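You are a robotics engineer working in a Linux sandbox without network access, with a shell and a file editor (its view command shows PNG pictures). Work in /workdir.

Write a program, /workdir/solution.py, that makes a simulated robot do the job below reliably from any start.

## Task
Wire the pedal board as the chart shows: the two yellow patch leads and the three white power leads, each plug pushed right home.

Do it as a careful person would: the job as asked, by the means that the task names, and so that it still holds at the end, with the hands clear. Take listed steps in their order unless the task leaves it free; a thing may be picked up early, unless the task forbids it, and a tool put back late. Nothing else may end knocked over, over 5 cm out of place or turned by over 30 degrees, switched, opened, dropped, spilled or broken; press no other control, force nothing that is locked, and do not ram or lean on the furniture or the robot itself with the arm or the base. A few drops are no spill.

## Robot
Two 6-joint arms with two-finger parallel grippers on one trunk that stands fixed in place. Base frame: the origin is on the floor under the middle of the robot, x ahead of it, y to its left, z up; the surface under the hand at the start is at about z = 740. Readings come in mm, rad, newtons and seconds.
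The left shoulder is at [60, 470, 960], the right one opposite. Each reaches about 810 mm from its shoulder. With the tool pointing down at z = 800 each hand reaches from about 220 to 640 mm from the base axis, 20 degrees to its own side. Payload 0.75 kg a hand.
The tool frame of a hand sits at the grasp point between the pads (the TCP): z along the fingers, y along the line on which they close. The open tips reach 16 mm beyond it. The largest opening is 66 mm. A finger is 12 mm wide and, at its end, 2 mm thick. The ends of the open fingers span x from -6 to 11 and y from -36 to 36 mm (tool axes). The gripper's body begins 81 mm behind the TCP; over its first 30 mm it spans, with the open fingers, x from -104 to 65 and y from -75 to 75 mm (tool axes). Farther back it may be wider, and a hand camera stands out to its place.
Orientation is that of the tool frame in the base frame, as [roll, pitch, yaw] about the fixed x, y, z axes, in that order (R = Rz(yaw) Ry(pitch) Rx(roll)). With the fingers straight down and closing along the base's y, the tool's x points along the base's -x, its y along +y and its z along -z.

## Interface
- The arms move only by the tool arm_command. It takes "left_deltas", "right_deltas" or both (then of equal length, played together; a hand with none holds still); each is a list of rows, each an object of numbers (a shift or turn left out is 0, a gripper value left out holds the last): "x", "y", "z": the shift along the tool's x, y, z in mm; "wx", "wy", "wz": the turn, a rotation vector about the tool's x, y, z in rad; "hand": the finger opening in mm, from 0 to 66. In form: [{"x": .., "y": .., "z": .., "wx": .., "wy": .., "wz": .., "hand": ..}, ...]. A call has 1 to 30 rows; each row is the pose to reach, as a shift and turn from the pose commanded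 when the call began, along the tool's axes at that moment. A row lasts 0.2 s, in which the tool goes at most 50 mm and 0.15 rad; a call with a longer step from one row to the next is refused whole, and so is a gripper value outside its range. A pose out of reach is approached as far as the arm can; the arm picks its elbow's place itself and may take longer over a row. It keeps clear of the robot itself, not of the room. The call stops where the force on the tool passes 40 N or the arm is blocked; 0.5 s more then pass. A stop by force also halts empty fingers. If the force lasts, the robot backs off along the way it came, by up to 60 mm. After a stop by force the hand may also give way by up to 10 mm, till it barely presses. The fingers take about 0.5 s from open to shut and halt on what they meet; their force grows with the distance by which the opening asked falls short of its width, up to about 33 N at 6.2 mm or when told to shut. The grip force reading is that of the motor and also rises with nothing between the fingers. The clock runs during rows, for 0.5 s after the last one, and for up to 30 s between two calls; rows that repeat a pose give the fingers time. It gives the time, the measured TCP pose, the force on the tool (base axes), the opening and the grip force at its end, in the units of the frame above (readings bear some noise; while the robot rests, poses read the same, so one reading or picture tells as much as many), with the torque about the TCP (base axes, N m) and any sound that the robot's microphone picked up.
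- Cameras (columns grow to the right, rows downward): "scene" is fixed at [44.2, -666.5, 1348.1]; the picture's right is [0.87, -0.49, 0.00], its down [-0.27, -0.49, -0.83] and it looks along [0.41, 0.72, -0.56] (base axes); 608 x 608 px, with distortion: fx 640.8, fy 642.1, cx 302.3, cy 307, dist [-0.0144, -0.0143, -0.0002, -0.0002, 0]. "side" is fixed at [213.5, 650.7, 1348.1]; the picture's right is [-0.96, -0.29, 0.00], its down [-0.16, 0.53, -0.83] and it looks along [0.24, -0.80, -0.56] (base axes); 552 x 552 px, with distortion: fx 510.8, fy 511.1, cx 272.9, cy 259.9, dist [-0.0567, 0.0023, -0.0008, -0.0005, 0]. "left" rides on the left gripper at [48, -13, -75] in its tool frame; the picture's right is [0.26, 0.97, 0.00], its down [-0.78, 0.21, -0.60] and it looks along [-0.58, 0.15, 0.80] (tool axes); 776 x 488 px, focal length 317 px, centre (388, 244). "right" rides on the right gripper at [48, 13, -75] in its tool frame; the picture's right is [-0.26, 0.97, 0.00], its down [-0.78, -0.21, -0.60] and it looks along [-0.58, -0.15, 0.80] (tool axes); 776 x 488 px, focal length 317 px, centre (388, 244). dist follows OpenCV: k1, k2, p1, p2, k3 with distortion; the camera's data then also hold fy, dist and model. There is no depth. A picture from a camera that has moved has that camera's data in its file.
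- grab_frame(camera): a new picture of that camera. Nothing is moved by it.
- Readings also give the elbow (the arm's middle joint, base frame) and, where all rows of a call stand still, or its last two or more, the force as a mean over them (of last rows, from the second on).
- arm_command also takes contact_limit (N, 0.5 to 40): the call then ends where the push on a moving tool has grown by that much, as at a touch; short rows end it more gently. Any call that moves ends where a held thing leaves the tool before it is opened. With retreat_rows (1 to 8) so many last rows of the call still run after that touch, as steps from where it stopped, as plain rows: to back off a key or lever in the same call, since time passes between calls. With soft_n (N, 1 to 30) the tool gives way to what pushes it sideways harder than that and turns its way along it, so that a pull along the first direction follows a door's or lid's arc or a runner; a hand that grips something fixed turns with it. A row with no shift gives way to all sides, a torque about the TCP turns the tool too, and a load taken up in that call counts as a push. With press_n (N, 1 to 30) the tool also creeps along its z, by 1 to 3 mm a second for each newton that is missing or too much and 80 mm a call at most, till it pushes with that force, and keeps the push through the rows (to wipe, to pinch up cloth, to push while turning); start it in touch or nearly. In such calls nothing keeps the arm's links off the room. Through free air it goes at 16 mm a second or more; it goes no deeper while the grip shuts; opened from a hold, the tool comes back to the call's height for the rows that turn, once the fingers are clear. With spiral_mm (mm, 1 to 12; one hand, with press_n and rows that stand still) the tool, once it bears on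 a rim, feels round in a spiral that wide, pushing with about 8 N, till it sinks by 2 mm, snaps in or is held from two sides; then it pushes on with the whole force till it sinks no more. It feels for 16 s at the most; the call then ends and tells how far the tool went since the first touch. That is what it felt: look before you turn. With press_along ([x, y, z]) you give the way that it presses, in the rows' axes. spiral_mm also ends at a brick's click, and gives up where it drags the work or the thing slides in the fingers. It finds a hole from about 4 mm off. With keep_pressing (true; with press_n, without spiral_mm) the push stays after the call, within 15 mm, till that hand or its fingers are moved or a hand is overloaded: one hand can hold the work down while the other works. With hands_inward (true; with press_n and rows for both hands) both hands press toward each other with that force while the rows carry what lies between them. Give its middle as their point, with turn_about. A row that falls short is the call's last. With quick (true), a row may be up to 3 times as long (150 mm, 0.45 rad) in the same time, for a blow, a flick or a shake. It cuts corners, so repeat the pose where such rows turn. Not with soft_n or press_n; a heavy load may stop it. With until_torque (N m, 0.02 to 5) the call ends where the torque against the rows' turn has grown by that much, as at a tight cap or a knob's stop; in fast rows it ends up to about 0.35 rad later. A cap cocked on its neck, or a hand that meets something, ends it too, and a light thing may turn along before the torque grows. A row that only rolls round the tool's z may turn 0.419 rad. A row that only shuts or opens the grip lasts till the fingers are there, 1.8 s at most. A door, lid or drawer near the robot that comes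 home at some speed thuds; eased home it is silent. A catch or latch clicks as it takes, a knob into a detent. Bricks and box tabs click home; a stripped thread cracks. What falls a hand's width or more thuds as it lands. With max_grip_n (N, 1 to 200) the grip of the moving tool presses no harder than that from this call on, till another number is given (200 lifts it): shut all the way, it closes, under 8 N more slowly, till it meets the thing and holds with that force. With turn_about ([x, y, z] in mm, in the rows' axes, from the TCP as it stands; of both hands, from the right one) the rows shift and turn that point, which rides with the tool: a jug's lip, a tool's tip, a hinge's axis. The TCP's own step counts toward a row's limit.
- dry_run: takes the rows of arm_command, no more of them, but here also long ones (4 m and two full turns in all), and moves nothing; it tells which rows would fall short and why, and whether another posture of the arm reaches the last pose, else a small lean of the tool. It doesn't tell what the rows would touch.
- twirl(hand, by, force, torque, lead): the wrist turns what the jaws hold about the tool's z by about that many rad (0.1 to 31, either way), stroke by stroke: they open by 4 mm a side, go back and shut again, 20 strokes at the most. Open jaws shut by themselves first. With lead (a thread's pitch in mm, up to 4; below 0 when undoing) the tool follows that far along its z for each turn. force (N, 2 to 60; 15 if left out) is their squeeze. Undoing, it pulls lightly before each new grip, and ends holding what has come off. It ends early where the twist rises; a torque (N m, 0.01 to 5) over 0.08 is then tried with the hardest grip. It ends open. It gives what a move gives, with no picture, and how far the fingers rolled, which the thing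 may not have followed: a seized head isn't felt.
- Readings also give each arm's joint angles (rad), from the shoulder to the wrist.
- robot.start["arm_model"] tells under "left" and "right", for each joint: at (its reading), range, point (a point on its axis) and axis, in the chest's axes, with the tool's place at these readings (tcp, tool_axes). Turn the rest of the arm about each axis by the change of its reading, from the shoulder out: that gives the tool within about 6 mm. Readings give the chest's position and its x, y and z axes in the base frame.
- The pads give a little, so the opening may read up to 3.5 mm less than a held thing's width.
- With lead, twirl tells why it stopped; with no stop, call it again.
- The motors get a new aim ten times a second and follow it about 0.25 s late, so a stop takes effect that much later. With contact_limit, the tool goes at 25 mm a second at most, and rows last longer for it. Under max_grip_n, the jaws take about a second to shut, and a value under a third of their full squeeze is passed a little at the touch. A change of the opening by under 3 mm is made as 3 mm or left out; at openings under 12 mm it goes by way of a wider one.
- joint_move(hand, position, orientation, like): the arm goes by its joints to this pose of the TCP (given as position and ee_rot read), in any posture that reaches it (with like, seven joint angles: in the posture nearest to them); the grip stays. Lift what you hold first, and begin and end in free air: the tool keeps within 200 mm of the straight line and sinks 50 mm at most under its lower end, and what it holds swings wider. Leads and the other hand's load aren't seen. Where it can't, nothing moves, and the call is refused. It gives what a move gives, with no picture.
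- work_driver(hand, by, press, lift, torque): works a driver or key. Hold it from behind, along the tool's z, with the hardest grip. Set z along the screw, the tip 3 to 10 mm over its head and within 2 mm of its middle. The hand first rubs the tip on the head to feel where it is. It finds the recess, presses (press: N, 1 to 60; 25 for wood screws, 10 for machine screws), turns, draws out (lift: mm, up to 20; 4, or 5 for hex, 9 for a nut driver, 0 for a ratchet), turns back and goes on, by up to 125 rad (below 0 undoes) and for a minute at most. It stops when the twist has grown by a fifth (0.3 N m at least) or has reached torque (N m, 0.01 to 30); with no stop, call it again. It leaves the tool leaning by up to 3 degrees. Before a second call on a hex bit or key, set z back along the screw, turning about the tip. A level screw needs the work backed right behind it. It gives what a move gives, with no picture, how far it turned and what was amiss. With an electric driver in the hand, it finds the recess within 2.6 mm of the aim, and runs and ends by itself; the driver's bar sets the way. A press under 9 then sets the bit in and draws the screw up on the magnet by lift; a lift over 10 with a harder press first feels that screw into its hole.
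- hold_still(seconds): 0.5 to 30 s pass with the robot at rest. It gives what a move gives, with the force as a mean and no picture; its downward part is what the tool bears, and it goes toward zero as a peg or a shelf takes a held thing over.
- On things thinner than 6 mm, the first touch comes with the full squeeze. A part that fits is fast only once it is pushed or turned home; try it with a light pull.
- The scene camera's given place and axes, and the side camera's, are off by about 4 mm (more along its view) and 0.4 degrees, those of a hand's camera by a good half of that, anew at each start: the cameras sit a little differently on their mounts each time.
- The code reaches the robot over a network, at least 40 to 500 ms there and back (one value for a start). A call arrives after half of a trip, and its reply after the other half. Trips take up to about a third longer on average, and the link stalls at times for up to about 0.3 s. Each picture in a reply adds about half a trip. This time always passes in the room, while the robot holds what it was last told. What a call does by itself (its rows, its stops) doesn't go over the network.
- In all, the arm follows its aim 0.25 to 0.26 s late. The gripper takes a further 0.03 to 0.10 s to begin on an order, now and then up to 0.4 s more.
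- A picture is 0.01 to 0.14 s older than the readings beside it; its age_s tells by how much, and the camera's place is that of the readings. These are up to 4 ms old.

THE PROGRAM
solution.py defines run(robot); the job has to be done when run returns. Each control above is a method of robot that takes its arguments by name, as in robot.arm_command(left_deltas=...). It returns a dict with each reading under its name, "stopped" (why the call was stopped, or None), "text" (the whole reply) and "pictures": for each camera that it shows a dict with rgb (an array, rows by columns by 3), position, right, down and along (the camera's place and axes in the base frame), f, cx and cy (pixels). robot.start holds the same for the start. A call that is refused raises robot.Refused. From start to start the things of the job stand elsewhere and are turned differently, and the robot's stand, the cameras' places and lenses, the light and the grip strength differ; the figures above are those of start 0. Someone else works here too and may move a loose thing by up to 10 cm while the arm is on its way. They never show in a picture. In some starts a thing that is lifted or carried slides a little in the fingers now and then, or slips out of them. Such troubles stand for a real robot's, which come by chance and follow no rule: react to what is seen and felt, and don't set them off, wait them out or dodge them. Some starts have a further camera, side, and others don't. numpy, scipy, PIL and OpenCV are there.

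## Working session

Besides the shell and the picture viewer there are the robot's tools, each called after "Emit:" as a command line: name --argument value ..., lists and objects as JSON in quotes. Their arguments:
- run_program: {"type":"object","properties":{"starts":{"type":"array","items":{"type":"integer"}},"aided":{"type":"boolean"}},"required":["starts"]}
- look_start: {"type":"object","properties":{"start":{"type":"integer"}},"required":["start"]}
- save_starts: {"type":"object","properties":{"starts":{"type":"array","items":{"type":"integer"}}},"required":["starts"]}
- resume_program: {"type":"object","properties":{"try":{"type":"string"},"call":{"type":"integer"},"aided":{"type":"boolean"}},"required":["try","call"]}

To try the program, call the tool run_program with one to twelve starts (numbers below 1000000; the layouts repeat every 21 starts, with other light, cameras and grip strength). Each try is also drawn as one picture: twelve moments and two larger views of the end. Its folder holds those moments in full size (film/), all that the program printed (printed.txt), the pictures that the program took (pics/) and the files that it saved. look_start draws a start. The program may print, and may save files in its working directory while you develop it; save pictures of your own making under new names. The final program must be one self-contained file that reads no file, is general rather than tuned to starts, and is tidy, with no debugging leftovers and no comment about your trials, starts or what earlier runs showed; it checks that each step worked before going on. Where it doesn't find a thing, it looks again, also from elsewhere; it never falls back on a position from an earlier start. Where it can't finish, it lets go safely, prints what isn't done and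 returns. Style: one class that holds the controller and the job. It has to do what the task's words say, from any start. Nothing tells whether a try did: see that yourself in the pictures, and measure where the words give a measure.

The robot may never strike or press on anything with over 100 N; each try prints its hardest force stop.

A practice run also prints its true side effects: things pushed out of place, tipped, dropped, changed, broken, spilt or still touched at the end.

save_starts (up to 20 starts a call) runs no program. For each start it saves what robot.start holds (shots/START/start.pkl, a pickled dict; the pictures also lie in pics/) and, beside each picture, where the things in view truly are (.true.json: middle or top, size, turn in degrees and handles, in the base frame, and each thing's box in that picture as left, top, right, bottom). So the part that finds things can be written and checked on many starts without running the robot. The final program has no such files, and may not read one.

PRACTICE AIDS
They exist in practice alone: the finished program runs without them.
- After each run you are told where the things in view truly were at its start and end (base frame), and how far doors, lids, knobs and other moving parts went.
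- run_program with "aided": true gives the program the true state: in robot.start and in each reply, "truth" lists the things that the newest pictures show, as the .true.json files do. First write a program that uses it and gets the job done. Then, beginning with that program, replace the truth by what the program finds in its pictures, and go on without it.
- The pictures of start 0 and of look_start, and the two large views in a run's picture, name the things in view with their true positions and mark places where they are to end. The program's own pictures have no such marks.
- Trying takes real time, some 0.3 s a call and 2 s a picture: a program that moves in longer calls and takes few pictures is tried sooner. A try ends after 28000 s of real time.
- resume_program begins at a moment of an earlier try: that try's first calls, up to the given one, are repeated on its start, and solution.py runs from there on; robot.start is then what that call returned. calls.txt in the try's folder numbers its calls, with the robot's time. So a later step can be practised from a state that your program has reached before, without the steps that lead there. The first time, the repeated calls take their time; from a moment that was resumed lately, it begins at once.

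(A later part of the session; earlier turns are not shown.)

```bash
cd /workdir && sed -n 420,730p job.py
```

```text
        change = inv(self.board()) @ before
        for plug in self.loose():
            plug.pose = np.r_[(change @ np.r_[plug.pose[:3], 1])[:3], plug.pose[3] + np.arcsin(change[1, 0]), 0]
        return True

    def look(self, hand, expected=0):
        """Take a picture and let the board in it correct the estimate; insist on so many landmarks."""
        rgb = self.robot.grab_frame(camera=hand)['pictures'][hand]['rgb']
        count, state, cov = self.track(hand, rgb, (9, 4, 2) if expected else (5, 2), self.state)
        self.matches = count
        if count >= max(2, expected) and self.arms[hand].sighted:
            self.state, self.cov = state, cov
        elif expected and not self.find_board(hand, rgb):
            raise Setback('the board is not in sight')
        return rgb

    # ---------------------------------------------------------------- seeing fingers and plugs

    def find_edges(self, image, points, normals, reach, floor):
        """For each point, the nearby place along its normal where the image falls most steeply."""
        steps = np.arange(-reach - 1, reach + 1.01, .5)
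        where = (points[:, None] + normals[:, None] * steps[:, None]).astype(np.float32)
        values = cv2.remap(image, where[..., 0], where[..., 1], cv2.INTER_LINEAR, borderMode=cv2.BORDER_REPLICATE)
        fall, steps = values[:, :-2] - values[:, 2:], steps[1:-1]
        k = np.argmax((fall * np.exp(-.5 * (steps / reach) ** 2))[:, 1:-1], 1) + 1
        before, at, after = (fall[np.arange(len(k)), k + d] for d in (-1, 0, 1))
        return points + normals * (steps[k] + .5 * self.peak(before, at, after))[:, None], at > floor

    def fit_outline(self, outline, image, floor, prior, cov, free, reaches, sigma):
        """Fit outline(x), image points and their outward normals, to the edges of a bright thing."""
        x, spread, good = prior, cov, np.zeros(1, bool)
        for reach in reaches:
            points, normals = outline(x)
            edges, good = self.find_edges(image, points, normals, reach, floor)
            if good.sum() < 8:
                return prior, cov, 0.
            x, spread, miss = self.refine(lambda y: ((outline(y)[0] - edges) * normals).sum(1, keepdims=True)[good],
                                          prior, cov, x, free, sigma, 2 * reach)
        return x, spread, (miss < .9).sum() / len(good)

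    def fit_fingers(self, hand, rgb):
        """Correct the camera's mount by the outline of the fingertips."""
        corners = np.array([[-11.3, 2.6, -12], [-1.5, 0, 16], [8.3, 0, 16], [8.3, 2.6, 16], [12.4, 10.9, -4]])
        corners[:, 1] += .505 * self.reading[hand + '_grip_width']
        edges = [(corners[a] * [1, side, 1], (corners[a + 1] - corners[a]) * [1, side, 1], side, t)
                 for side in (-1, 1) for a in (0, 1, 3) for t in np.linspace(.1, .9, 8 if a == 1 else 14)]
        start, along, side, t = map(np.array, zip(*edges))
        points = start + along * t[:, None]

        def outline(x):
            camera = self.mount(hand, x)
            seen = self.project(camera, points)
            tangent = unit(self.project(camera, points + .01 * along) - seen)
            return seen, tangent[:, ::-1] * [1, -1] * side[:, None]

        image = cv2.GaussianBlur(-np.sqrt(rgb.max(2).astype(np.float32)), (0, 0), .8)
        state, cov, share = self.fit_outline(outline, image, .4, self.state, self.cov, MOUNT[hand],
                                             (16, 16, 10, 5, 3, 2), 1.5)
        if share > .5:
            self.state, self.cov = state, cov
        return share

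    @staticmethod
    def plug_colour(rgb, kind):
        """Picture that is bright where the colour is that of such a plug."""
        red, green, blue = cv2.split(rgb.astype(np.float32))
        warm = np.minimum(red, green)
        return cv2.GaussianBlur(np.minimum(warm, blue) if kind == 'white' else warm - blue, (0, 0), .6)

    def plug_outline(self, camera, kind, front, axis, grown=0.):
        """Image points round a plug's body and their outward normals; front and axis may be stacks."""
        front, axis = front[..., None, :], axis[..., None, :]
        across = unit(np.cross(axis, camera[:3, 3] - front))
        near = np.cross(across, axis)
        s = np.linspace(0, BODY[kind], 14)[1:-1, None]
        angle = np.radians([12, 24, 36, 48, 132, 144, 156, 168])[:, None]
        parts = [(front - s * axis + side * RADIUS[kind] * across, axis + 0 * s) for side in (-1, 1)]
        for end, angles in ((1, np.r_[angle, np.radians([[66], [82], [98], [114]])]), (-1, angle)):
            rounding = ROUNDING[kind][end < 0]
            middle = front - axis * (rounding if end > 0 else BODY[kind] - rounding)
            bulge = -near * np.sign(((camera[:3, 3] - middle) * axis).sum(-1, keepdims=True) * end)
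            parts.append((middle + (RADIUS[kind] - rounding) * (np.cos(angles) * across + np.sin(angles) * bulge),
                          np.cos(angles) * bulge - np.sin(angles) * across))
        points, along = (np.concatenate(part, -2) for part in zip(*parts))
        seen = self.project(camera, points)
        normals = unit(self.project(camera, points + .01 * along) - seen)[..., ::-1] * [1, -1]
        outward = ((seen - self.project(camera, front - BODY[kind] / 2 * axis)) * normals).sum(-1, keepdims=True)
        normals *= np.sign(outward)
        local = (points - camera[:3, 3]) @ camera[:3, :3]
        slant = np.hypot(1, (normals * local[..., :2] / local[..., 2:]).sum(-1, keepdims=True))
        margin = np.repeat([0, *ROUNDING[kind]], [24, 12, 8])[:, None] + grown
        return seen + normals * margin * 317.2 / local[..., 2:] * slant, normals

    @staticmethod
    def heading(yaw, pitch=0.):
        return np.stack([np.cos(yaw) * np.cos(pitch), np.sin(yaw) * np.cos(pitch), np.sin(pitch) + 0 * yaw], -1)

    def fit_plug(self, camera, image, kind, guess, spread, reaches):
        """Fit x, y, z, yaw and pitch of a plug; gives them and the share of the outline that was seen."""
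        prior = np.r_[guess, 0.]

        def outline(x):
            seen, normals = self.plug_outline(camera, kind, x[:3], self.heading(x[3], x[4]))
            return seen + normals * x[5], normals

        x, _, share = self.fit_outline(outline, image, 10, prior, np.diag(np.r_[spread, .3] ** 2), range(6),
                                       reaches, .5)
        return x[:5], share

    def find_plugs(self, camera, image, kind):
        """Plugs of this kind that lie on the table before the board."""
        def mean(points):
            where = points.astype(np.float32)
            return cv2.remap(image, where[..., 0], where[..., 1], cv2.INTER_LINEAR, borderValue=np.nan).mean(1)

        def on_axis(front, axis, first, last):
            return mean(self.project(camera, front[:, None] + axis[:, None] * np.linspace(first, last, 8)[:, None]))

        level = TABLE + RADIUS[kind]
        middle, size = np.array([-185, 0, level]), (900, 350)
        view = self.rectify(image, camera, middle, -EY, -EX, size, 1.)
        view = cv2.morphologyEx(view, cv2.MORPH_TOPHAT, np.ones((29, 29), np.uint8))
        thick = cv2.erode(view, cv2.getStructuringElement(cv2.MORPH_ELLIPSE, (7, 7)))
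        thick = cv2.GaussianBlur(thick, (0, 0), 3)
        rows, columns = np.nonzero((thick > 12) & (thick == cv2.dilate(thick, np.ones((11, 11), np.uint8))))
        plugs = []
        for k in np.argsort(-thick[rows, columns])[:24]:
            centre = middle + [(size[1] - 1) / 2 - rows[k], (size[0] - 1) / 2 - columns[k], 0]
            yaw, slide = (a.ravel() for a in np.meshgrid(np.radians(np.arange(0, 360, 8)), np.arange(4, 24, 3.)))
            axis = self.heading(yaw)
            front = centre + axis * slide[:, None]
            inside, outside = (mean(self.plug_outline(camera, kind, front, axis, grown)[0]) for grown in (-2, 2.5))
            score = np.nan_to_num(inside - outside + .3 * (on_axis(front, axis, -30, -42) - on_axis(front, axis, 3, 15)))
            best = np.argmax(score)
            if score[best] < 60:
                continue
            pose, share = self.fit_plug(camera, image, kind, np.r_[front[best], yaw[best], 0],
                                        [3, 3, .3, .15, .01], (4, 2))
            body, sleeve, pin = (on_axis(pose[None, :3], self.heading(pose[None, 3]), *part)[0]
                                 for part in ((-22, -5), (-33, -40), (6, 13)))
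            if share > .6 and sleeve > max(.55 * body, pin) and pose[0] < -8:
                plugs.append(SimpleNamespace(kind=kind, pose=pose, share=share, score=score[best]))
        return plugs

    def see_seated(self, camera, image, plug):
        """Measure how far a plug stands out of its socket, if it is in plain view."""
        for out in np.arange(0, TIP[plug.kind], 7):
            pose, share = self.fit_plug(camera, image, plug.kind, self.home(plug) - [out, 0, 0, 0, 0],
                                        [3, .5, .3, .02, .02], (6, 4, 2))
            if share > .9:
                plug.gap = FLUSH - pose[0]
                return

    def distinct(self, plugs):
        kept = []
        for plug in sorted(plugs, key=lambda plug: -plug.score * plug.share):
            if all(norm(self.plug_middle(plug.pose) - self.plug_middle(other.pose)) > 10 for other in kept):
                kept.append(plug)
        return kept

    def plug_middle(self, pose):
        return pose[:3] - 13 * self.heading(pose[3], pose[4])

    @staticmethod
    def plug_frame(pose):
        return frame(rot(pose[3] * EZ) @ rot(-pose[4] * EY), pose[:3])

    # ---------------------------------------------------------------- planning

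    def strain(self, hand, pose):
        """How awkward this pose of the board frame is for the arm; infinite if it is of no use."""
        q = self.posture(hand, self.board() @ pose)
        corners = GRIPPER @ pose.T
        if q is None or ((corners[:, 0] > -3) & (corners[:, 2] < 45) & (abs(corners[:, 1]) < 280)).any():
            return np.inf
        q = q - self.state[LASTING[hand]]
        if q[2] < .42 or q[4] < .22 or abs(q[3]) > 2.2 or abs(q[5]) > 2.9 or corners[:6, 2].min() < TABLE + 5:
            return np.inf
        return 4 * max(0, .9 - q[2]) ** 2 + 10 * max(0, .5 - q[4]) ** 2

    def reachable(self, hand, pose):
        """The pose, drawn toward the arm's shoulder as far as needed."""
        shoulder = (inv(self.board()) @ self.chest @ np.r_[self.arms[hand].points[1], 1])[:3]
        step = 15 * unit((shoulder - pose[:3, 3]) * [1, 1, 0])
        for _ in range(25):
            if self.strain(hand, pose) < 1.2:
                break
            pose = shifted(pose, *step)
        return pose

    def grasp_pose(self, kind, pose, tilt, up=0., roll=0.):
        """Tool pose round the plug's body, with the fingertips level with its underside."""
        back = max(14, 14 + 16 * np.sin(tilt) - 8.3 * np.cos(tilt))
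        rise = 16 * np.cos(tilt) + 8.3 * np.sin(tilt) - RADIUS[kind] - back * np.sin(pose[4]) + up
        return frame(rot(pose[3] * EZ) @ rot(roll * EX), pose[:3]) @ self.posed([-back, 0, rise], tilt)

    def grasp_costs(self, kind, pose):
        """Strain for each hand (rows) and tilt (columns) of holding a plug in this pose."""
        return np.array([[self.strain(hand, self.grasp_pose(kind, pose, tilt)) for tilt in TILTS] for hand in HANDS])

    def seat_costs(self, hand, kind, socket, tilt):
        """Strain for each roll about the plug's axis of pushing it into this socket."""
        seat = np.array([0, SOCKETS[socket], 0, 0, 0])
        poses = [self.grasp_pose(kind, seat, tilt, 0, -SIDE[hand] * roll) for roll in ROLLS]
        low = [max(0, -(GRIPPER[:6] @ pose[2]).min()) for pose in poses]
        return np.array([2 * self.strain(hand, pose) for pose in poses]) + ROLLS + np.array(low) / 30

    def socket_costs(self, kind, socket):
        costs = [[self.seat_costs(hand, kind, socket, tilt).min() for tilt in TILTS] for hand in HANDS]
        return costs + np.array([np.inf, 2, .6, .1, 0, .2])

    def loose(self, kind=None):
        return [plug for plug in self.plugs if not plug.seated and kind in (None, plug.kind)]

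    def assign(self, kind, found):
        """Pair the plugs into leads and give each lead the sockets that are easiest for it."""
        def mismatch(a, b):
            gap = b.pose[:3] - a.pose[:3]
            return abs(norm(gap) - 48) + abs(gap @ self.heading(a.pose[3])) + 50 * (1 - np.cos(a.pose[3] - b.pose[3]))

        plugs = min(permutations(found, 2 * len(WIRING[kind])),
                    key=lambda order: sum(map(mismatch, order[::2], order[1::2])))
        leads = [sorted(lead, key=lambda plug: -plug.pose[1]) for lead in zip(plugs[::2], plugs[1::2])]
        sockets = {name: self.socket_costs(kind, name) for pair in WIRING[kind] for name in pair}
        grasps = {id(plug): self.grasp_costs(kind, plug.pose) for plug in plugs}

        def effort(lead, pair):
            ways = [abs(plug.pose[1] - SOCKETS[name]) for plug, name in zip(lead, pair)]
            return min(ways) / 50 + max(ways) / 200 + sum(
                min((grasps[id(plug)] + sockets[name]).min(), sockets[name].min() + RELAY, 10)
                for plug, name in zip(lead, pair))

        for lead, pair in zip(leads, min(permutations(WIRING[kind]), key=lambda pairs: sum(map(effort, leads, pairs)))):
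            for plug, partner, name in zip(lead, lead[::-1], pair):
                plug.partner, plug.socket, plug.seated, plug.gap = partner, name, False, None
                plug.slack, plug.setbacks = STILL, 0
                self.plugs.append(plug)

    def course(self, first, last):
        """Likely course in plan of a lead whose plugs have these poses."""
        ways = self.heading(np.array([first[3], last[3]]))[:, :2]
        rears = np.array([first[:2], last[:2]]) - SLEEVE_END * ways
        pulls = rears - .62 * np.sqrt(max(CABLE ** 2 - norm(rears[0] - rears[1]) ** 2, 100)) * ways
        t = np.linspace(0, 1, 40)[:, None]
        cable = (1 - t) ** 3 * rears[0] + 3 * t * (1 - t) * ((1 - t) * pulls[0] + t * pulls[1]) + t ** 3 * rears[1]
        return np.r_[np.linspace(first[:2], rears[0], 5), cable, np.linspace(rears[1], last[:2], 5)]

    def crowding(self, points, pose):
        """From 0 to 1, how much these points of a lead are in the way of grasping a plug."""
        return max(0, 1 - norm(points - self.plug_middle(pose)[:2], axis=1).min() / 45) ** 2

    @staticmethod
    def home(plug):
        return np.array([0, SOCKETS[plug.socket], 0, 0, 0])

    def next_plug(self):
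        """First plug of the order in which the cables come to hang over the fewest loose plugs."""
        fewest = min(plug.setbacks // 3 for plug in self.loose())
        plugs = [plug for plug in self.loose() if plug.setbacks // 3 == fewest]
        cover, partners = np.zeros((len(plugs), 2, len(plugs))), []
        for i, plug in enumerate(plugs):
            partners.append(next((k for k, other in enumerate(plugs) if other is plug.partner), None))
            for both, end in enumerate((plug.partner.pose, self.home(plug.partner))):
                points = self.course(self.home(plug), end)
                cover[i, both] = [self.crowding(points, other.pose) * (other is not plug) for other in plugs]
            if partners[i] is not None:
                side = np.sign(SOCKETS[plug.socket] - SOCKETS[plug.partner.socket])
                cover[i, 0, partners[i]] = .05 + max(0, 1 - side * (SOCKETS[plug.socket] - plug.partner.pose[1]) / 90) ** 2

        @lru_cache(None)
        def best(left):
            options = []
            for i in left:
                rest = tuple(k for k in left if k != i)
                waiting = sum(partners[k] not in rest for k in rest)
                options.append((cover[i, int(partners[i] not in left), list(rest)].sum() + .03 * waiting + best(rest)[0], i))
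            return min(options, default=(0, None))

        return plugs[best(tuple(range(len(plugs))))[1]]

    def staging(self, plug, grasps, sockets):
        """Where to lay a plug that no arm can take to its socket at once; gives that pose and the costs."""
        points = np.vstack([self.course(other.pose, other.partner.pose) for other in self.plugs
                            if other is not plug and other.partner is not plug])
        spots = []
        for x in (-70, -100, -130, -160):
            for y in np.arange(-260, 261, 15.):
                span = y - plug.partner.pose[1]
                pose = np.array([x, y, TABLE + RADIUS[plug.kind], np.radians(np.clip(.28 * span, -60, 60)), 0])
                cost = (abs(y - plug.pose[1]) + abs(y - SOCKETS[plug.socket]) - x / 2) / 200
                spots.append((cost + 6 * self.crowding(points, pose) + max(0, abs(span) - 220) / 20, pose))
        best = np.inf, None, None
        for cost, pose in sorted(spots, key=lambda spot: spot[0]):
            if cost < best[0]:
                there = self.grasp_costs(plug.kind, pose)
                carry = grasps + there + [.2, .1, 0, 0, 0, .2]
                best = min(best, (cost + carry.min() + (there + sockets).min(), pose, carry), key=lambda b: b[0])
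        return best[1:]

    # ---------------------------------------------------------------- moving about

    def park(self, hand):
        home = inv(self.board()) @ self.posed([330, 400 if hand == 'left' else -400, 980], 0)
        here = self.tool(hand)
        if norm(home[:3, 3] - here[:3, 3]) > 60:
            self.go(hand, shifted(here, z=max(0, 90 - here[2, 3])), home, stride=45)

    def travel(self, hand, goal, level, opening=None, stride=40.):
        """Go up to this level at least, across and down to the goal, with the other arm out of the way."""
        other = HANDS[hand == 'left']
        nearest = [(self.board() @ pose)[1, 3] for pose in (self.tool(hand), goal)]
```

```bash
cd /workdir && sed -n 730,1020p job.py
```

```text
        nearest = [(self.board() @ pose)[1, 3] for pose in (self.tool(hand), goal)]
        if min(abs(y - self.read_pose(other)[1, 3]) for y in nearest) < 300:
            self.park(other)
        ends = [shifted(pose, z=max(0, level - pose[2, 3])) for pose in (self.tool(hand), goal)]
        self.go(hand, *ends, goal, opening=opening, stride=stride)

    def press(self, hand, kind, force, lead=0.):
        """Square the held plug up where it is and load the joints so that it pushes with this force (N).

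        The first joint is weak; past its limit the socket's wall takes a sideways share instead."""
        arm, plug, board = self.arms[hand], self.held(hand), self.board()
        error = self.state[LASTING[hand]] + self.state[PASSING[hand]]
        mouth = plug[:3, 3] - plug[:3, 0] * plug[0, 3]
        goal = board @ frame(rot(arm.roll * EX), np.r_[plug[0, 3] + lead, mouth[1:]]) @ inv(arm.hold)
        q = self.inverse(hand, goal, arm.q + error)[0] - error
        jac, lever = self.chain(hand, q)[1], goal[:3, :3] @ (arm.hold[:3] @ [(TIP[kind] - plug[0, 3]) / 2, 0, 0, 1])
        ahead, aside = (jac.T @ np.r_[way, np.cross(lever, way)] / 1000 / STIFFNESS for way in board[:3, :2].T)
        limit = min(.12, 78 / norm(jac[:3, 0]))
        load = force * ahead - aside * (force * ahead[0] - np.clip(force * ahead[0], -limit, limit)) / aside[0]
        way = np.linalg.solve(jac, np.r_[board[:3, 0], 0, 0, 0])
        lag = np.r_[np.where(way > 0, arm.lag[1], arm.lag[0])[:3], arm.lag.mean(0)[3:]]
        aim, arm.aim = arm.aim, q + lag + load
        return self.play(hand, [self.chain(hand, aim + (arm.aim - aim) * t)[0] for t in (.5, 1, 1)])

    # ---------------------------------------------------------------- finding the work

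    def prepare(self):
        """Calibrate both cameras on the fingers and on the board."""
        for hand in HANDS:
            rgb = self.robot.start['pictures'][hand]['rgb']
            self.fit_fingers(hand, rgb)
            self.find_board(hand, rgb)
        for hand in HANDS:
            self.anchor(hand)
            for x, y in ((380, 130), (340, 230), (330, 60), (420, 200)):
                if not self.arms[hand].sighted:
                    self.travel(hand, inv(self.board()) @ self.posed([x, y * SIDE[hand], 990], 0), 150)
                    self.find_board(hand, self.look(hand))
            if not self.arms[hand].sighted:
                raise Unfinished('the pedal board was not found')

    def survey(self, x, y, kinds):
        """Look down on this place of the table; measures the seated plugs and gives the loose ones of these kinds."""
        hand = HANDS[int((self.board() @ [x, y, 0, 1])[1] < 0)]
        self.travel(hand, self.reachable(hand, self.posed([x, y, 140], 0)), 100, 66)
        rgb = self.look(hand, 6)
        camera, images = self.camera(hand), {kind: self.plug_colour(rgb, kind) for kind in WIRING}
        for plug in self.plugs:
            if plug.seated and abs(plug.pose[1] - camera[1, 3]) < 130:
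                self.see_seated(camera, images[plug.kind], plug)
        return [plug for kind in kinds for plug in self.find_plugs(camera, images[kind], kind)]

    def find_leads(self):
        found = []
        for k, (x, y) in enumerate(VIEWS):
            found = self.distinct(found + self.survey(x, y, WIRING))
            clear = {kind: [plug for plug in found if plug.kind == kind and plug.share > .82 - .01 * k] for kind in WIRING}
            if k >= 3 and all(len(clear[kind]) >= 2 * len(WIRING[kind]) for kind in WIRING):
                break
        else:
            raise Unfinished('not all plugs were found')
        for kind in WIRING:
            self.assign(kind, clear[kind][:8])

    def locate(self, kind):
        """Find the loose plugs of this kind that may have moved, and tell which is which."""
        known, found, views = self.loose(kind), [], list(VIEWS)

        def cost(old, new):
            if new is None:
                return 12
            turn = norm(self.heading(old.pose[3]) - self.heading(new.pose[3]))
            way = norm(old.pose[:2] - new.pose[:2]) + 20 * turn
            return np.log1p((way / old.slack) ** 2) + 25 * max(0, .85 - new.share)

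        doubtful, matched = [plug for plug in known if plug.slack > STILL], known
        for k in range(8):
            if not doubtful:
                break
            x, y = self.plug_middle(doubtful[0].pose)[:2]
            view = (min(x - 40, -100), y) if k == 0 else min(views, key=lambda v: abs(v[1] - y) + abs(v[0] - x + 40) / 2)
            views = [other for other in views if other != view]
            found = self.distinct(found + self.survey(*view, [kind]))
            options = found + [None] * len(known)
            matched = [options[i] for i in linear_sum_assignment([[cost(a, b) for b in options] for a in known])[1]]
            stirred = [new or old for old, new in zip(known, matched)
                       if old.slack > STILL or new and norm(new.pose[:2] - old.pose[:2]) > 15]
            doubtful = [old for old, new in zip(known, matched) if (new is None or new.share < .8 and k < 2)
                        and any(norm(old.pose[:2] - other.pose[:2]) < 150 + old.slack for other in stirred)]
        for old, new in zip(known, matched):
            if new is not None:
                old.pose, old.slack = new.pose, STILL

    def inspect(self):
        """Measure afresh how every seated plug sits."""
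        seated = [plug for plug in self.plugs if plug.seated]
        for plug in seated:
            plug.gap = None
        for x, aside in ((-110, 20), (-150, -20), (-150, 60), (-80, -50)):
            for plug in sorted(seated, key=lambda plug: plug.pose[1]):
                if plug.gap is None:
                    self.survey(x, plug.pose[1] + aside, [])

    # ---------------------------------------------------------------- handling a plug

    def held(self, hand):
        return self.tool(hand) @ self.arms[hand].hold

    def check_grip(self, hand, kind):
        if abs(self.reading[hand + '_grip_width'] - (2 * RADIUS[kind] - 1.7)) > 1.2:
            raise Setback('the fingers do not hold the plug alone')

    def see_hold(self, hand, kind, rgb):
        """Measure how the plug sits between the fingers."""
        arm = self.arms[hand]
        self.check_grip(hand, kind)
        upright = self.posed([0, 0, 0], arm.tilt)
        plug = upright @ arm.hold
        guess = np.array([plug[0, 3], 0, plug[2, 3], 0, np.arcsin(plug[2, 0])])
        pose, share = self.fit_plug(upright @ self.mount(hand), self.plug_colour(rgb, kind), kind, guess,
                                    [3, .3, 3, .006, .1], (12, 8, 4, 2))
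        if share < .5:
            raise Setback('the plug sits badly in the fingers')
        arm.hold = inv(upright) @ self.plug_frame(pose)

    def pick(self, hand, plug, tilt, roll=0.):
        """Close the fingers round a plug that lies on the table or sits in its socket."""
        kind, arm, level = plug.kind, self.arms[hand], TABLE + RADIUS[plug.kind]
        arm.tilt, arm.roll = tilt, roll
        self.travel(hand, self.grasp_pose(kind, plug.pose, tilt, 55, roll), 70, 2 * RADIUS[kind] + 8)
        for up in (20, 6):
            rgb = self.look(hand)
            pose, share = self.fit_plug(self.camera(hand), self.plug_colour(rgb, kind), kind, plug.pose,
                                        [3, 3, 1.5, .1, .05], (12, 12, 6, 3, 2))
            if share < .55:
                raise Setback('the plug is not where it was')
            plug.pose = pose if self.plug_middle(pose)[2] > level + 2.5 else np.r_[pose[:2], level, pose[3], 0]
            self.go(hand, self.grasp_pose(kind, plug.pose, tilt, up, roll), stride=12)
        goal = self.grasp_pose(kind, plug.pose, tilt, -.5, roll)
        for _ in range(3):
            self.go(hand, goal, stride=10, insist=True)
            miss = (inv(self.plug_frame(plug.pose)) @ (self.tool(hand) - goal))[:3, 3]
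            if (abs(miss) < [2.5, 2, 1.5]).all():
                break
        self.grip(hand, 0, 3)
        self.check_grip(hand, kind)
        arm.hold = inv(self.grasp_pose(kind, np.zeros(5), tilt))

    def lay(self, hand, plug, pose):
        """Put the held plug down on the table."""
        arm = self.arms[hand]
        goal, arm.roll = self.grasp_pose(plug.kind, pose, arm.tilt, 1.5), 0.
        level = min(45, goal[2, 3] + norm(goal[:2, 3] - self.tool(hand)[:2, 3]))
        self.travel(hand, shifted(goal, z=10), level, stride=20)
        self.go(hand, goal, stride=6)
        plug.pose = pose
        self.release(hand)

    def release(self, hand):
        arm = self.arms[hand]
        arm.hold = None
        self.grip(hand, min(66, max(20, self.reading[hand + '_grip_width'] + 9)))
        here = self.tool(hand)
        self.go(hand, shifted(here, *rot(arm.roll * EX)[:, 2] * max(0, 60 - here[2, 3])), stride=20)

    def push(self, hand, plug, force):
        """Push along the plug, harder whenever it stops, until it snaps home; False if it does not enter."""
        kind, stalls, self.snapped = plug.kind, 0, False
        gap = -self.held(hand)[0, 3]
        for _ in range(24):
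            before, entered = gap, gap < TIP[kind] - 3
            moving = self.press(hand, kind, force, entered * (3.5 if gap > 14 else 1.5))
            gap = -self.held(hand)[0, 3]
            if self.snapped:
                self.press(hand, kind, min(force, 18), 1.)
            stuck = before - gap < .4
            stalls += stuck and force >= (18 if gap < 0 else 25)
            if self.snapped or not moving or gap < -4 or stalls > 2 or force >= PROBE[kind] and gap > TIP[kind] - 3:
                break
            if before - gap < 2 or force < 10:
                force = min(force + 3, 25)
        self.press(hand, kind, 0)
        return gap < TIP[kind] - 3

    def enter(self, hand, plug):
        """Bring the held plug to its socket and push it in."""
        arm, kind = self.arms[hand], plug.kind
        arm.roll = -SIDE[hand] * ROLLS[self.seat_costs(hand, kind, plug.socket, arm.tilt).argmin()]

        def tip_at(x, y=0., z=0.):
            return frame(rot(arm.roll * EX), [x - TIP[kind], SOCKETS[plug.socket] + y, z]) @ inv(arm.hold)

        self.travel(hand, tip_at(-15, 0, 30), 45, stride=20)
        self.see_hold(hand, kind, self.look(hand, 3))
        plug.pose = np.r_[self.held(hand)[:2, 3], plug.pose[2], 0, 0]
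        for y, z in ((0, 0), (0, 0), (0, 2), (0, -2), (2, 0), (-2, 0), (2, 2), (-2, -2), (-2, 2), (2, -2)):
            self.go(hand, tip_at(-12, y, z), tip_at(-9, y, z), stride=10)
            self.see_hold(hand, kind, self.look(hand))
            for x in (-5, -2, .5):
                self.go(hand, tip_at(x, y, z), stride=5, insist=x < 0)
            if self.push(hand, plug, 4):
                return
            self.go(hand, shifted(self.tool(hand), x=-6), stride=5)
        raise Setback('the plug does not find its socket')

    def make_fast(self, hand, plug):
        """Push the held plug again until it is right home, and let go."""
        plug.seated, plug.pose = True, self.home(plug)
        for _ in range(3):
            self.doubt_board(1.5)
            self.see_hold(hand, plug.kind, self.look(hand))
            plug.gap = FLUSH - self.held(hand)[0, 3]
            if plug.gap < (2 if self.snapped else .5):
                break
            self.push(hand, plug, 13)
        self.release(hand)

    def wire(self, plug):
        """Take the plug to its socket, or to a place from where an arm can."""
        if plug.slack > STILL:
            raise Setback('the plug is not to be seen')
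        grasps, sockets = self.grasp_costs(plug.kind, plug.pose), self.socket_costs(plug.kind, plug.socket)
        costs, stage = grasps + sockets, None
        if costs.min() > sockets.min() + RELAY:
            spot, carry = self.staging(plug, grasps, sockets)
            if spot is not None:
                stage, costs = spot, carry
        if np.isinf(costs.min()):
            raise Setback('the plug is out of reach')
        side, k = np.unravel_index(costs.argmin(), costs.shape)
        hand = HANDS[side]
        plug.slack, plug.partner.slack = 30, 60
        self.pick(hand, plug, TILTS[k])
        if stage is not None:
            return self.lay(hand, plug, stage)
        self.enter(hand, plug)
        self.make_fast(hand, plug)

    def reseat(self, plug):
        """Take hold of a plug that stands out of its socket and push it home."""
        costs = self.socket_costs(plug.kind, plug.socket)
        side, k = np.unravel_index(costs.argmin(), costs.shape)
        hand, plug.pose = HANDS[side], self.home(plug) + [FLUSH - (plug.gap or 0), 0, 0, 0, 0]
        roll = -SIDE[hand] * ROLLS[self.seat_costs(hand, plug.kind, plug.socket, TILTS[k]).argmin()]
        try:
            self.pick(hand, plug, TILTS[k], roll)
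        except Setback:
            if plug.gap is None:
                plug.seated, plug.slack, plug.pose = False, 80, np.r_[-60, plug.pose[1], TABLE, 0, 0]
            raise
        self.snapped = False
        self.make_fast(hand, plug)

    def recover(self, plug):
        """After a setback, put down what is held and lift the hands."""
        for hand, arm in self.arms.items():
            if arm.hold is not None and self.reading[hand + '_grip_width'] > 5 and not plug.seated:
                clear = min(0, -TIP[plug.kind] - 25 - self.held(hand)[0, 3])
                self.go(hand, shifted(self.tool(hand), x=clear), stride=8)
                self.lay(hand, plug, np.array([-70, self.held(hand)[1, 3], TABLE + RADIUS[plug.kind], 0, 0]))
            elif self.tool(hand)[2, 3] < 55 or arm.hold is not None:
                self.release(hand)

    def undone(self):
        return [plug for plug in self.plugs if not plug.seated or plug.gap is None or plug.gap > 1.1]

    def run(self):
        self.prepare()
        self.find_leads()
        self.work()

    def work(self):
        for _ in range(30):
            for kind in WIRING:
                self.locate(kind)
            if not self.loose():
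                self.inspect()
            if not self.undone():
                break
            plug = self.next_plug() if self.loose() else min(self.undone(), key=lambda plug: plug.setbacks)
            try:
                self.reseat(plug) if plug.seated else self.wire(plug)
            except Setback as why:
                print(f'{plug.socket}: {why}')
                plug.setbacks += 1
                self.recover(plug)
        for hand in HANDS:
            self.park(hand)
```

```bash
cd /workdir && cat dev.py && cat a10.py && cat rp.py ed.py lg.py v.py
```

```text
# ======================= development harness =======================
import pickle, time, os, traceback, sys, builtins
np.set_printoptions(linewidth=200, suppress=True, precision=1)
LOG = open('log.txt', 'w')
def print(*a): builtins.print(*a, file=LOG, flush=True)
f = lambda v, n=1: '[' + ' '.join(f'{x:.{n}f}' for x in v) + ']'
class Proxy:
    def __init__(self, robot):
        self.r = robot; self.start = robot.start; self.Refused = robot.Refused; self.log = []; self.n = 0; self.top = 0
    def __getattr__(self, name):
        def call(**kw):
            out = getattr(self.r, name)(**kw); self.n += 1
            self.log.append((self.n, name, kw if name != 'arm_command' else list(kw), {k: v for k, v in out.items() if k not in ('pictures', 'text')}))
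            if out.get('stopped'): print('! STOP', self.n, out['stopped'])
            for l in out.get('text', '').split('\n'):
                if not l.startswith(('left', 'right', 'chest', 't:', 'taken', 'stop', 'stops')) and 'stops so far' not in l and l.strip() != 'heard: snap' and l.strip(): print('! TEXT', self.n, l[:200])
            return out
        return call
class Dev(PedalBoardWirer):
    def look(self, hand, *a, **k):
        before = self.tool(hand); B = PedalBoardWirer.look
        try: self.rgb = B(self, hand, *a, **k)
        finally:
            d = twist(before, self.tool(hand))
            print(f'    look {self.robot.n} {hand} m={self.matches} tcp', f(self.tool(hand)[:3, 3]), 'corr', f(d[:3]), f(d[3:] * 1000, 0), 'board', f(self.state[:3]), round(self.state[3] * 1000, 1))
            self.robot.log[-1][3]['est'] = dict(hand=hand, camera=self.camera(hand), tool=self.tool(hand), state=self.state.copy(), mount=self.mount(hand), width=self.reading[hand + '_grip_width'], board=self.board(), tilt=self.arms[hand].tilt)
        return self.rgb
    def find_board(self, hand, rgb):
        ok = super().find_board(hand, rgb); print('  find_board', self.robot.n, hand, ok, f(self.state[:3]), round(self.state[3] * 1000, 1)); return ok
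    def fit_fingers(self, hand, rgb):
        share = super().fit_fingers(hand, rgb); print('  fingers', hand, round(share, 2), f(self.state[MOUNT[hand]][:3]), f(self.state[MOUNT[hand]][3:] * 1000)); return share
    def fit_plug(self, camera, image, kind, guess, spread, reaches, *a, **k):
        out = super().fit_plug(camera, image, kind, guess, spread, reaches, *a, **k); pose, share = out[:2]
        if reaches[0] > 8:
            uv, n = self.plug_outline(camera, kind, pose[:3], self.heading(pose[3], pose[4]))
            c = np.int32(np.clip(uv.mean(0), [110, 110], [665, 377]))
            I = cv2.resize(self.rgb[c[1] - 110:c[1] + 110, c[0] - 110:c[0] + 110, ::-1], None, fx=2, fy=2, interpolation=cv2.INTER_CUBIC)
            for u in (uv - c + 110.5) * 2 - .5: cv2.circle(I, np.int32(u * 16), 18, (0, 0, 255), -1, cv2.LINE_AA, 4)
            I = np.ascontiguousarray(I[::-1, ::-1]); cv2.putText(I, f'{self.robot.n} {share:.2f}', (5, 25), 0, .9, (0, 255, 0), 2)
            cv2.imwrite(f'fit{self.robot.n:03d}.jpg', I)
            print('     fit', kind, f(pose[:3]), f(np.degrees(pose[3:])), round(share, 2))
        return out
    def survey(self, *a):
        P = super().survey(*a); print('     seen', *[f'{p.kind[0]}{f([p.pose[0], p.pose[1], np.degrees(p.pose[3])], 0)}{p.share:.2f}/{p.score:.0f}' for p in self.distinct(P)], '| gaps', *[f'{p.kind[0]}{SOCKETS[p.socket]:.0f}:{p.gap:.1f}' for p in self.plugs if p.seated and p.gap is not None]); return P
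    def find_leads(self):
        super().find_leads()
        for p in self.plugs: print('  plan', p.kind, f([p.pose[0], p.pose[1], np.degrees(p.pose[3])], 0), p.socket, SOCKETS[p.socket])
    def wire(self, plug):
        self.cur = plug; print(f'WIRE {self.robot.n} {plug.socket} {SOCKETS[plug.socket]} real {time.time() - T0:.0f}')
        try: return super().wire(plug)
        except Setback as e: print('! SETBACK', self.robot.n, e); raise
    def next_plug(self):
        self.save(str(self.robot.n)); print('  loose', *[f'{p.kind[0]}{f([p.pose[0], p.pose[1], np.degrees(p.pose[3])], 0)}>{SOCKETS[p.socket]:.0f}' + '?' * int(p.slack > STILL) for p in self.loose()])
        return super().next_plug()
    def inspect(self):
        self.save(str(self.robot.n)); super().inspect(); print('INSPECT', self.robot.n, *[f'{p.kind[0]}{SOCKETS[p.socket]:.0f}:{p.gap if p.gap is None else round(p.gap, 1)}' for p in self.plugs])
    def reseat(self, plug):
        self.cur = plug; print(f'RESEAT {self.robot.n} {plug.socket} {plug.gap}')
        try: return super().reseat(plug)
        except Setback as e: print('! SETBACK', self.robot.n, e); raise
    def go(self, hand, *goals, **k):
        arm = self.arms[hand]; q0 = arm.q; super().go(hand, *goals, **k)
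        self.robot.log[-1][3]['go'] = dict(hand=hand, q0=q0, q=arm.q, command=arm.command, aim=self.inverse(hand, arm.command, arm.q)[0], way=arm.way, miss=twist(goals[-1], self.tool(hand)), lag=arm.lag.copy(), tool=self.tool(hand))
    def pick(self, hand, plug, tilt, *a):
        print(f' PICK {self.robot.n} {hand} tilt {np.degrees(tilt):.0f} at', f([plug.pose[0], plug.pose[1], np.degrees(plug.pose[3])], 0))
        try: super().pick(hand, plug, tilt, *a)
        finally: self.show(hand, f'   picked {self.tool(hand)[2, 3] - self.grasp_pose(plug.kind, plug.pose, tilt)[2, 3]:.1f}')
    def lay(self, hand, plug, pose, *a):
        print(f' LAY {self.robot.n}', f(pose)); super().lay(hand, plug, pose, *a)
    def enter(self, hand, plug):
        self.cur = plug; super().enter(hand, plug)
    def push(self, hand, plug, *a, **k):
        self.show(hand, '      at  ', True); n = self.robot.n
        ok = super().push(hand, plug, *a, **k); self.show(hand, f' PUSH {ok} snap {self.snapped} n {self.robot.n - n} max {self.peak_force} roll {np.degrees(self.arms[hand].roll):.0f} q {f(self.arms[hand].q, 2)}', True); self.peak_force = 0; return ok
    def make_fast(self, hand, plug):
        super().make_fast(hand, plug); print(f' HOME {self.robot.n} gap {plug.gap:.1f}')
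    peak_force = 0
    def press(self, hand, kind, force, *a, **k):
        self.peak_force = max(self.peak_force, force)
        ok = super().press(hand, kind, force, *a, **k); self.show(hand, f'      F {force:2.0f}' + ' SNAP' * self.snapped, True); return ok
    def save(self, name):
        d = {k: v for k, v in self.__dict__.items() if k not in ('robot', 'rgb', 'landmarks')}
        d['reading'] = {k: v for k, v in d['reading'].items() if k != 'pictures'}
        pickle.dump(d, open(f'ck_{name}.pkl', 'wb'))
    @classmethod
    def load(cls, robot, run, n):
        j = cls.__new__(cls); j.__dict__.update(pickle.load(open(f'/workdir/runs/{run}/ck_{n}.pkl', 'rb'))); j.robot = robot; robot.n = n
        j.landmarks = j.draw_landmarks()
        return j
    def show(self, hand, tag='', tip=False):
        r = self.reading; arm = self.arms[hand]
        P = self.held(hand) @ frame(place=[TIP[self.cur.kind], 0, 0]) if tip else self.tool(hand)
        print(tag, self.robot.n, f(P[:3, 3] - ([0, SOCKETS[self.cur.socket], 0] if tip else 0)), f(np.degrees([P[1, 0], P[2, 0]])) if tip else '', 'F', f(self.board()[:3, :3].T @ r[hand + '_contact_force']), 'w', r[hand + '_grip_width'], r[hand + '_grasp_force'])
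def run(robot):
    global T0
    p = Proxy(robot); T0 = time.time()
    try: experiment(p)
    except Exception: print(traceback.format_exc())
    pickle.dump(p.log, open('log.pkl', 'wb')); print('END real', round(time.time() - T0), 'calls', p.n)
def experiment(robot):
    Dev(robot).run()
from rp import *
from job import *
import time
L=pickle.load(open('tmp/lay.pkl','rb'))
for s in range(21):
    j=blank(PedalBoardWirer);B,P=L[s];R=rot(EZ*np.radians(B[2]))[:2,:2]
    j.state[:4]=[B[0]-530,B[1]-40,0,np.radians(B[2])]
    F=[]
    for k,c,y in P:
        k='white' if k[0]=='w' else 'yellow';yaw=np.radians(y-B[2]);m=(np.array(c[:2])-B[:2])@R
        F.append(SimpleNamespace(kind=k,pose=np.r_[m+(12.5+1 if k=='white' else 13)*j.heading(yaw)[:2],TABLE+RADIUS[k],yaw,0]))
    t=time.time()
    for k in WIRING: j.assign(k,[p for p in F if p.kind==k])
    out=[]
    while j.loose():
        p=j.next_plug();g,c=j.grasp_costs(p.kind,p.pose),j.socket_costs(p.kind,p.socket);T=g+c
        h,k=np.unravel_index(T.argmin(),T.shape);r=j.seat_costs(HANDS[h],p.kind,p.socket,TILTS[k]).argmin()
        cov=max([j.crowding(j.course(o.pose,o.partner.pose),p.pose) for o in j.plugs if o.seated and o is not p.partner]+[0])
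        txt=f'{p.kind[0]}{p.pose[1]:.0f}>{SOCKETS[p.socket]:.0f}'
        if T.min()>c.min()+RELAY:
            sp,_=j.staging(p,g,c);txt+=f'RELAY({T.min():.1f}){None if sp is None else sp[:2]}'
        else: txt+=f'{"LR"[h]}{k}{r}'+(f'/{T.min():.1f}' if T.min()>1 else '')
        out.append(txt+(f'!{cov:.1f}' if cov>.1 else ''));p.seated=True;p.pose=j.home(p)
    print(s,f'{time.time()-t:.1f}s',*out)
import pickle,glob,numpy as np,cv2,os,json
np.set_printoptions(linewidth=200,suppress=True,precision=2)
def looks(run,s=None):
    run=glob.glob(f'/workdir/runs/{run:03d}_start{"*" if s is None else s}')[0]
    log=pickle.load(open(run+'/log.pkl','rb'));files=[f for f in sorted(glob.glob(run+'/pics/*.png'),key=lambda f:int(os.path.basename(f).split('_')[0])) if not os.path.basename(f).startswith('000')]
    G=[l for l in log if l[1]=='grab_frame'];files=files[-len(G):]
    return {l[0]:dict(l[3].get('est',{}),file=f,truth=l[3].get('truth'),cam=l[2]['camera']) for l,f in zip(G,files)}
def rgb(l): return np.ascontiguousarray(cv2.imread(l['file'])[...,::-1])
def blank(cls,s=0):
    class R: start=pickle.load(open(f'/workdir/shots/{s}/start.pkl','rb'))
    return cls(R())
class Ed:
    def __init__(s,f='job.py'): s.f=f; s.s=open(f).read()
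    def rep(s,a,b):
        assert s.s.count(a)==1,(s.s.count(a),a)
        s.s=s.s.replace(a,b)
    def between(s,a,b,new):
        assert s.s.count(a)==1,(s.s.count(a),a)
        i=s.s.index(a); j=s.s.index(b,i+1) if b else len(s.s); s.s=s.s[:i]+new+s.s[j:]
    def save(s): open(s.f,'w').write(s.s)
import sys,glob
from rp import *
from job import *
def load(run,s): return pickle.load(open(f'/workdir/runs/{run:03d}_start{s}/log.pkl','rb'))
if __name__=='__main__':
    run,s,a,b=map(int,sys.argv[1:5])
    for n,name,kw,r in load(run,s):
        if a<=n<=b:
            if name=='grab_frame': print(n,'look');continue
            h=kw[0].split('_')[0] if name=='arm_command' else 'left'
            g=r.get('go',{})
            print(n,h,r['t'],np.array(r[h+'_position']),'q',np.array(r[h+'_joint angles']),'F',r[h+'_contact_force'],*( ['cmd',g['command'][:3,3].round(),'aim',g['aim']] if g else []),{k:v for k,v in r.items() if not k.startswith(('left','right','chest','t','go')) and v})
import sys
from rp import *
from mont import mont
# v.py run start cols scale n n n
L=looks(int(sys.argv[1]),int(sys.argv[2]));ims=[];sc=float(sys.argv[4])
for n in sys.argv[5:]:
    n=min(L,key=lambda k:abs(k-int(n)))
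    I=cv2.resize(cv2.imread(L[n]['file'])[::-1,::-1],None,fx=sc,fy=sc,interpolation=cv2.INTER_AREA if sc<1 else cv2.INTER_CUBIC);cv2.putText(I,str(n),(5,25),0,.9,(0,255,0),2);ims.append(I)
cv2.imwrite('tmp/m.png',mont(ims,int(sys.argv[3])))
```

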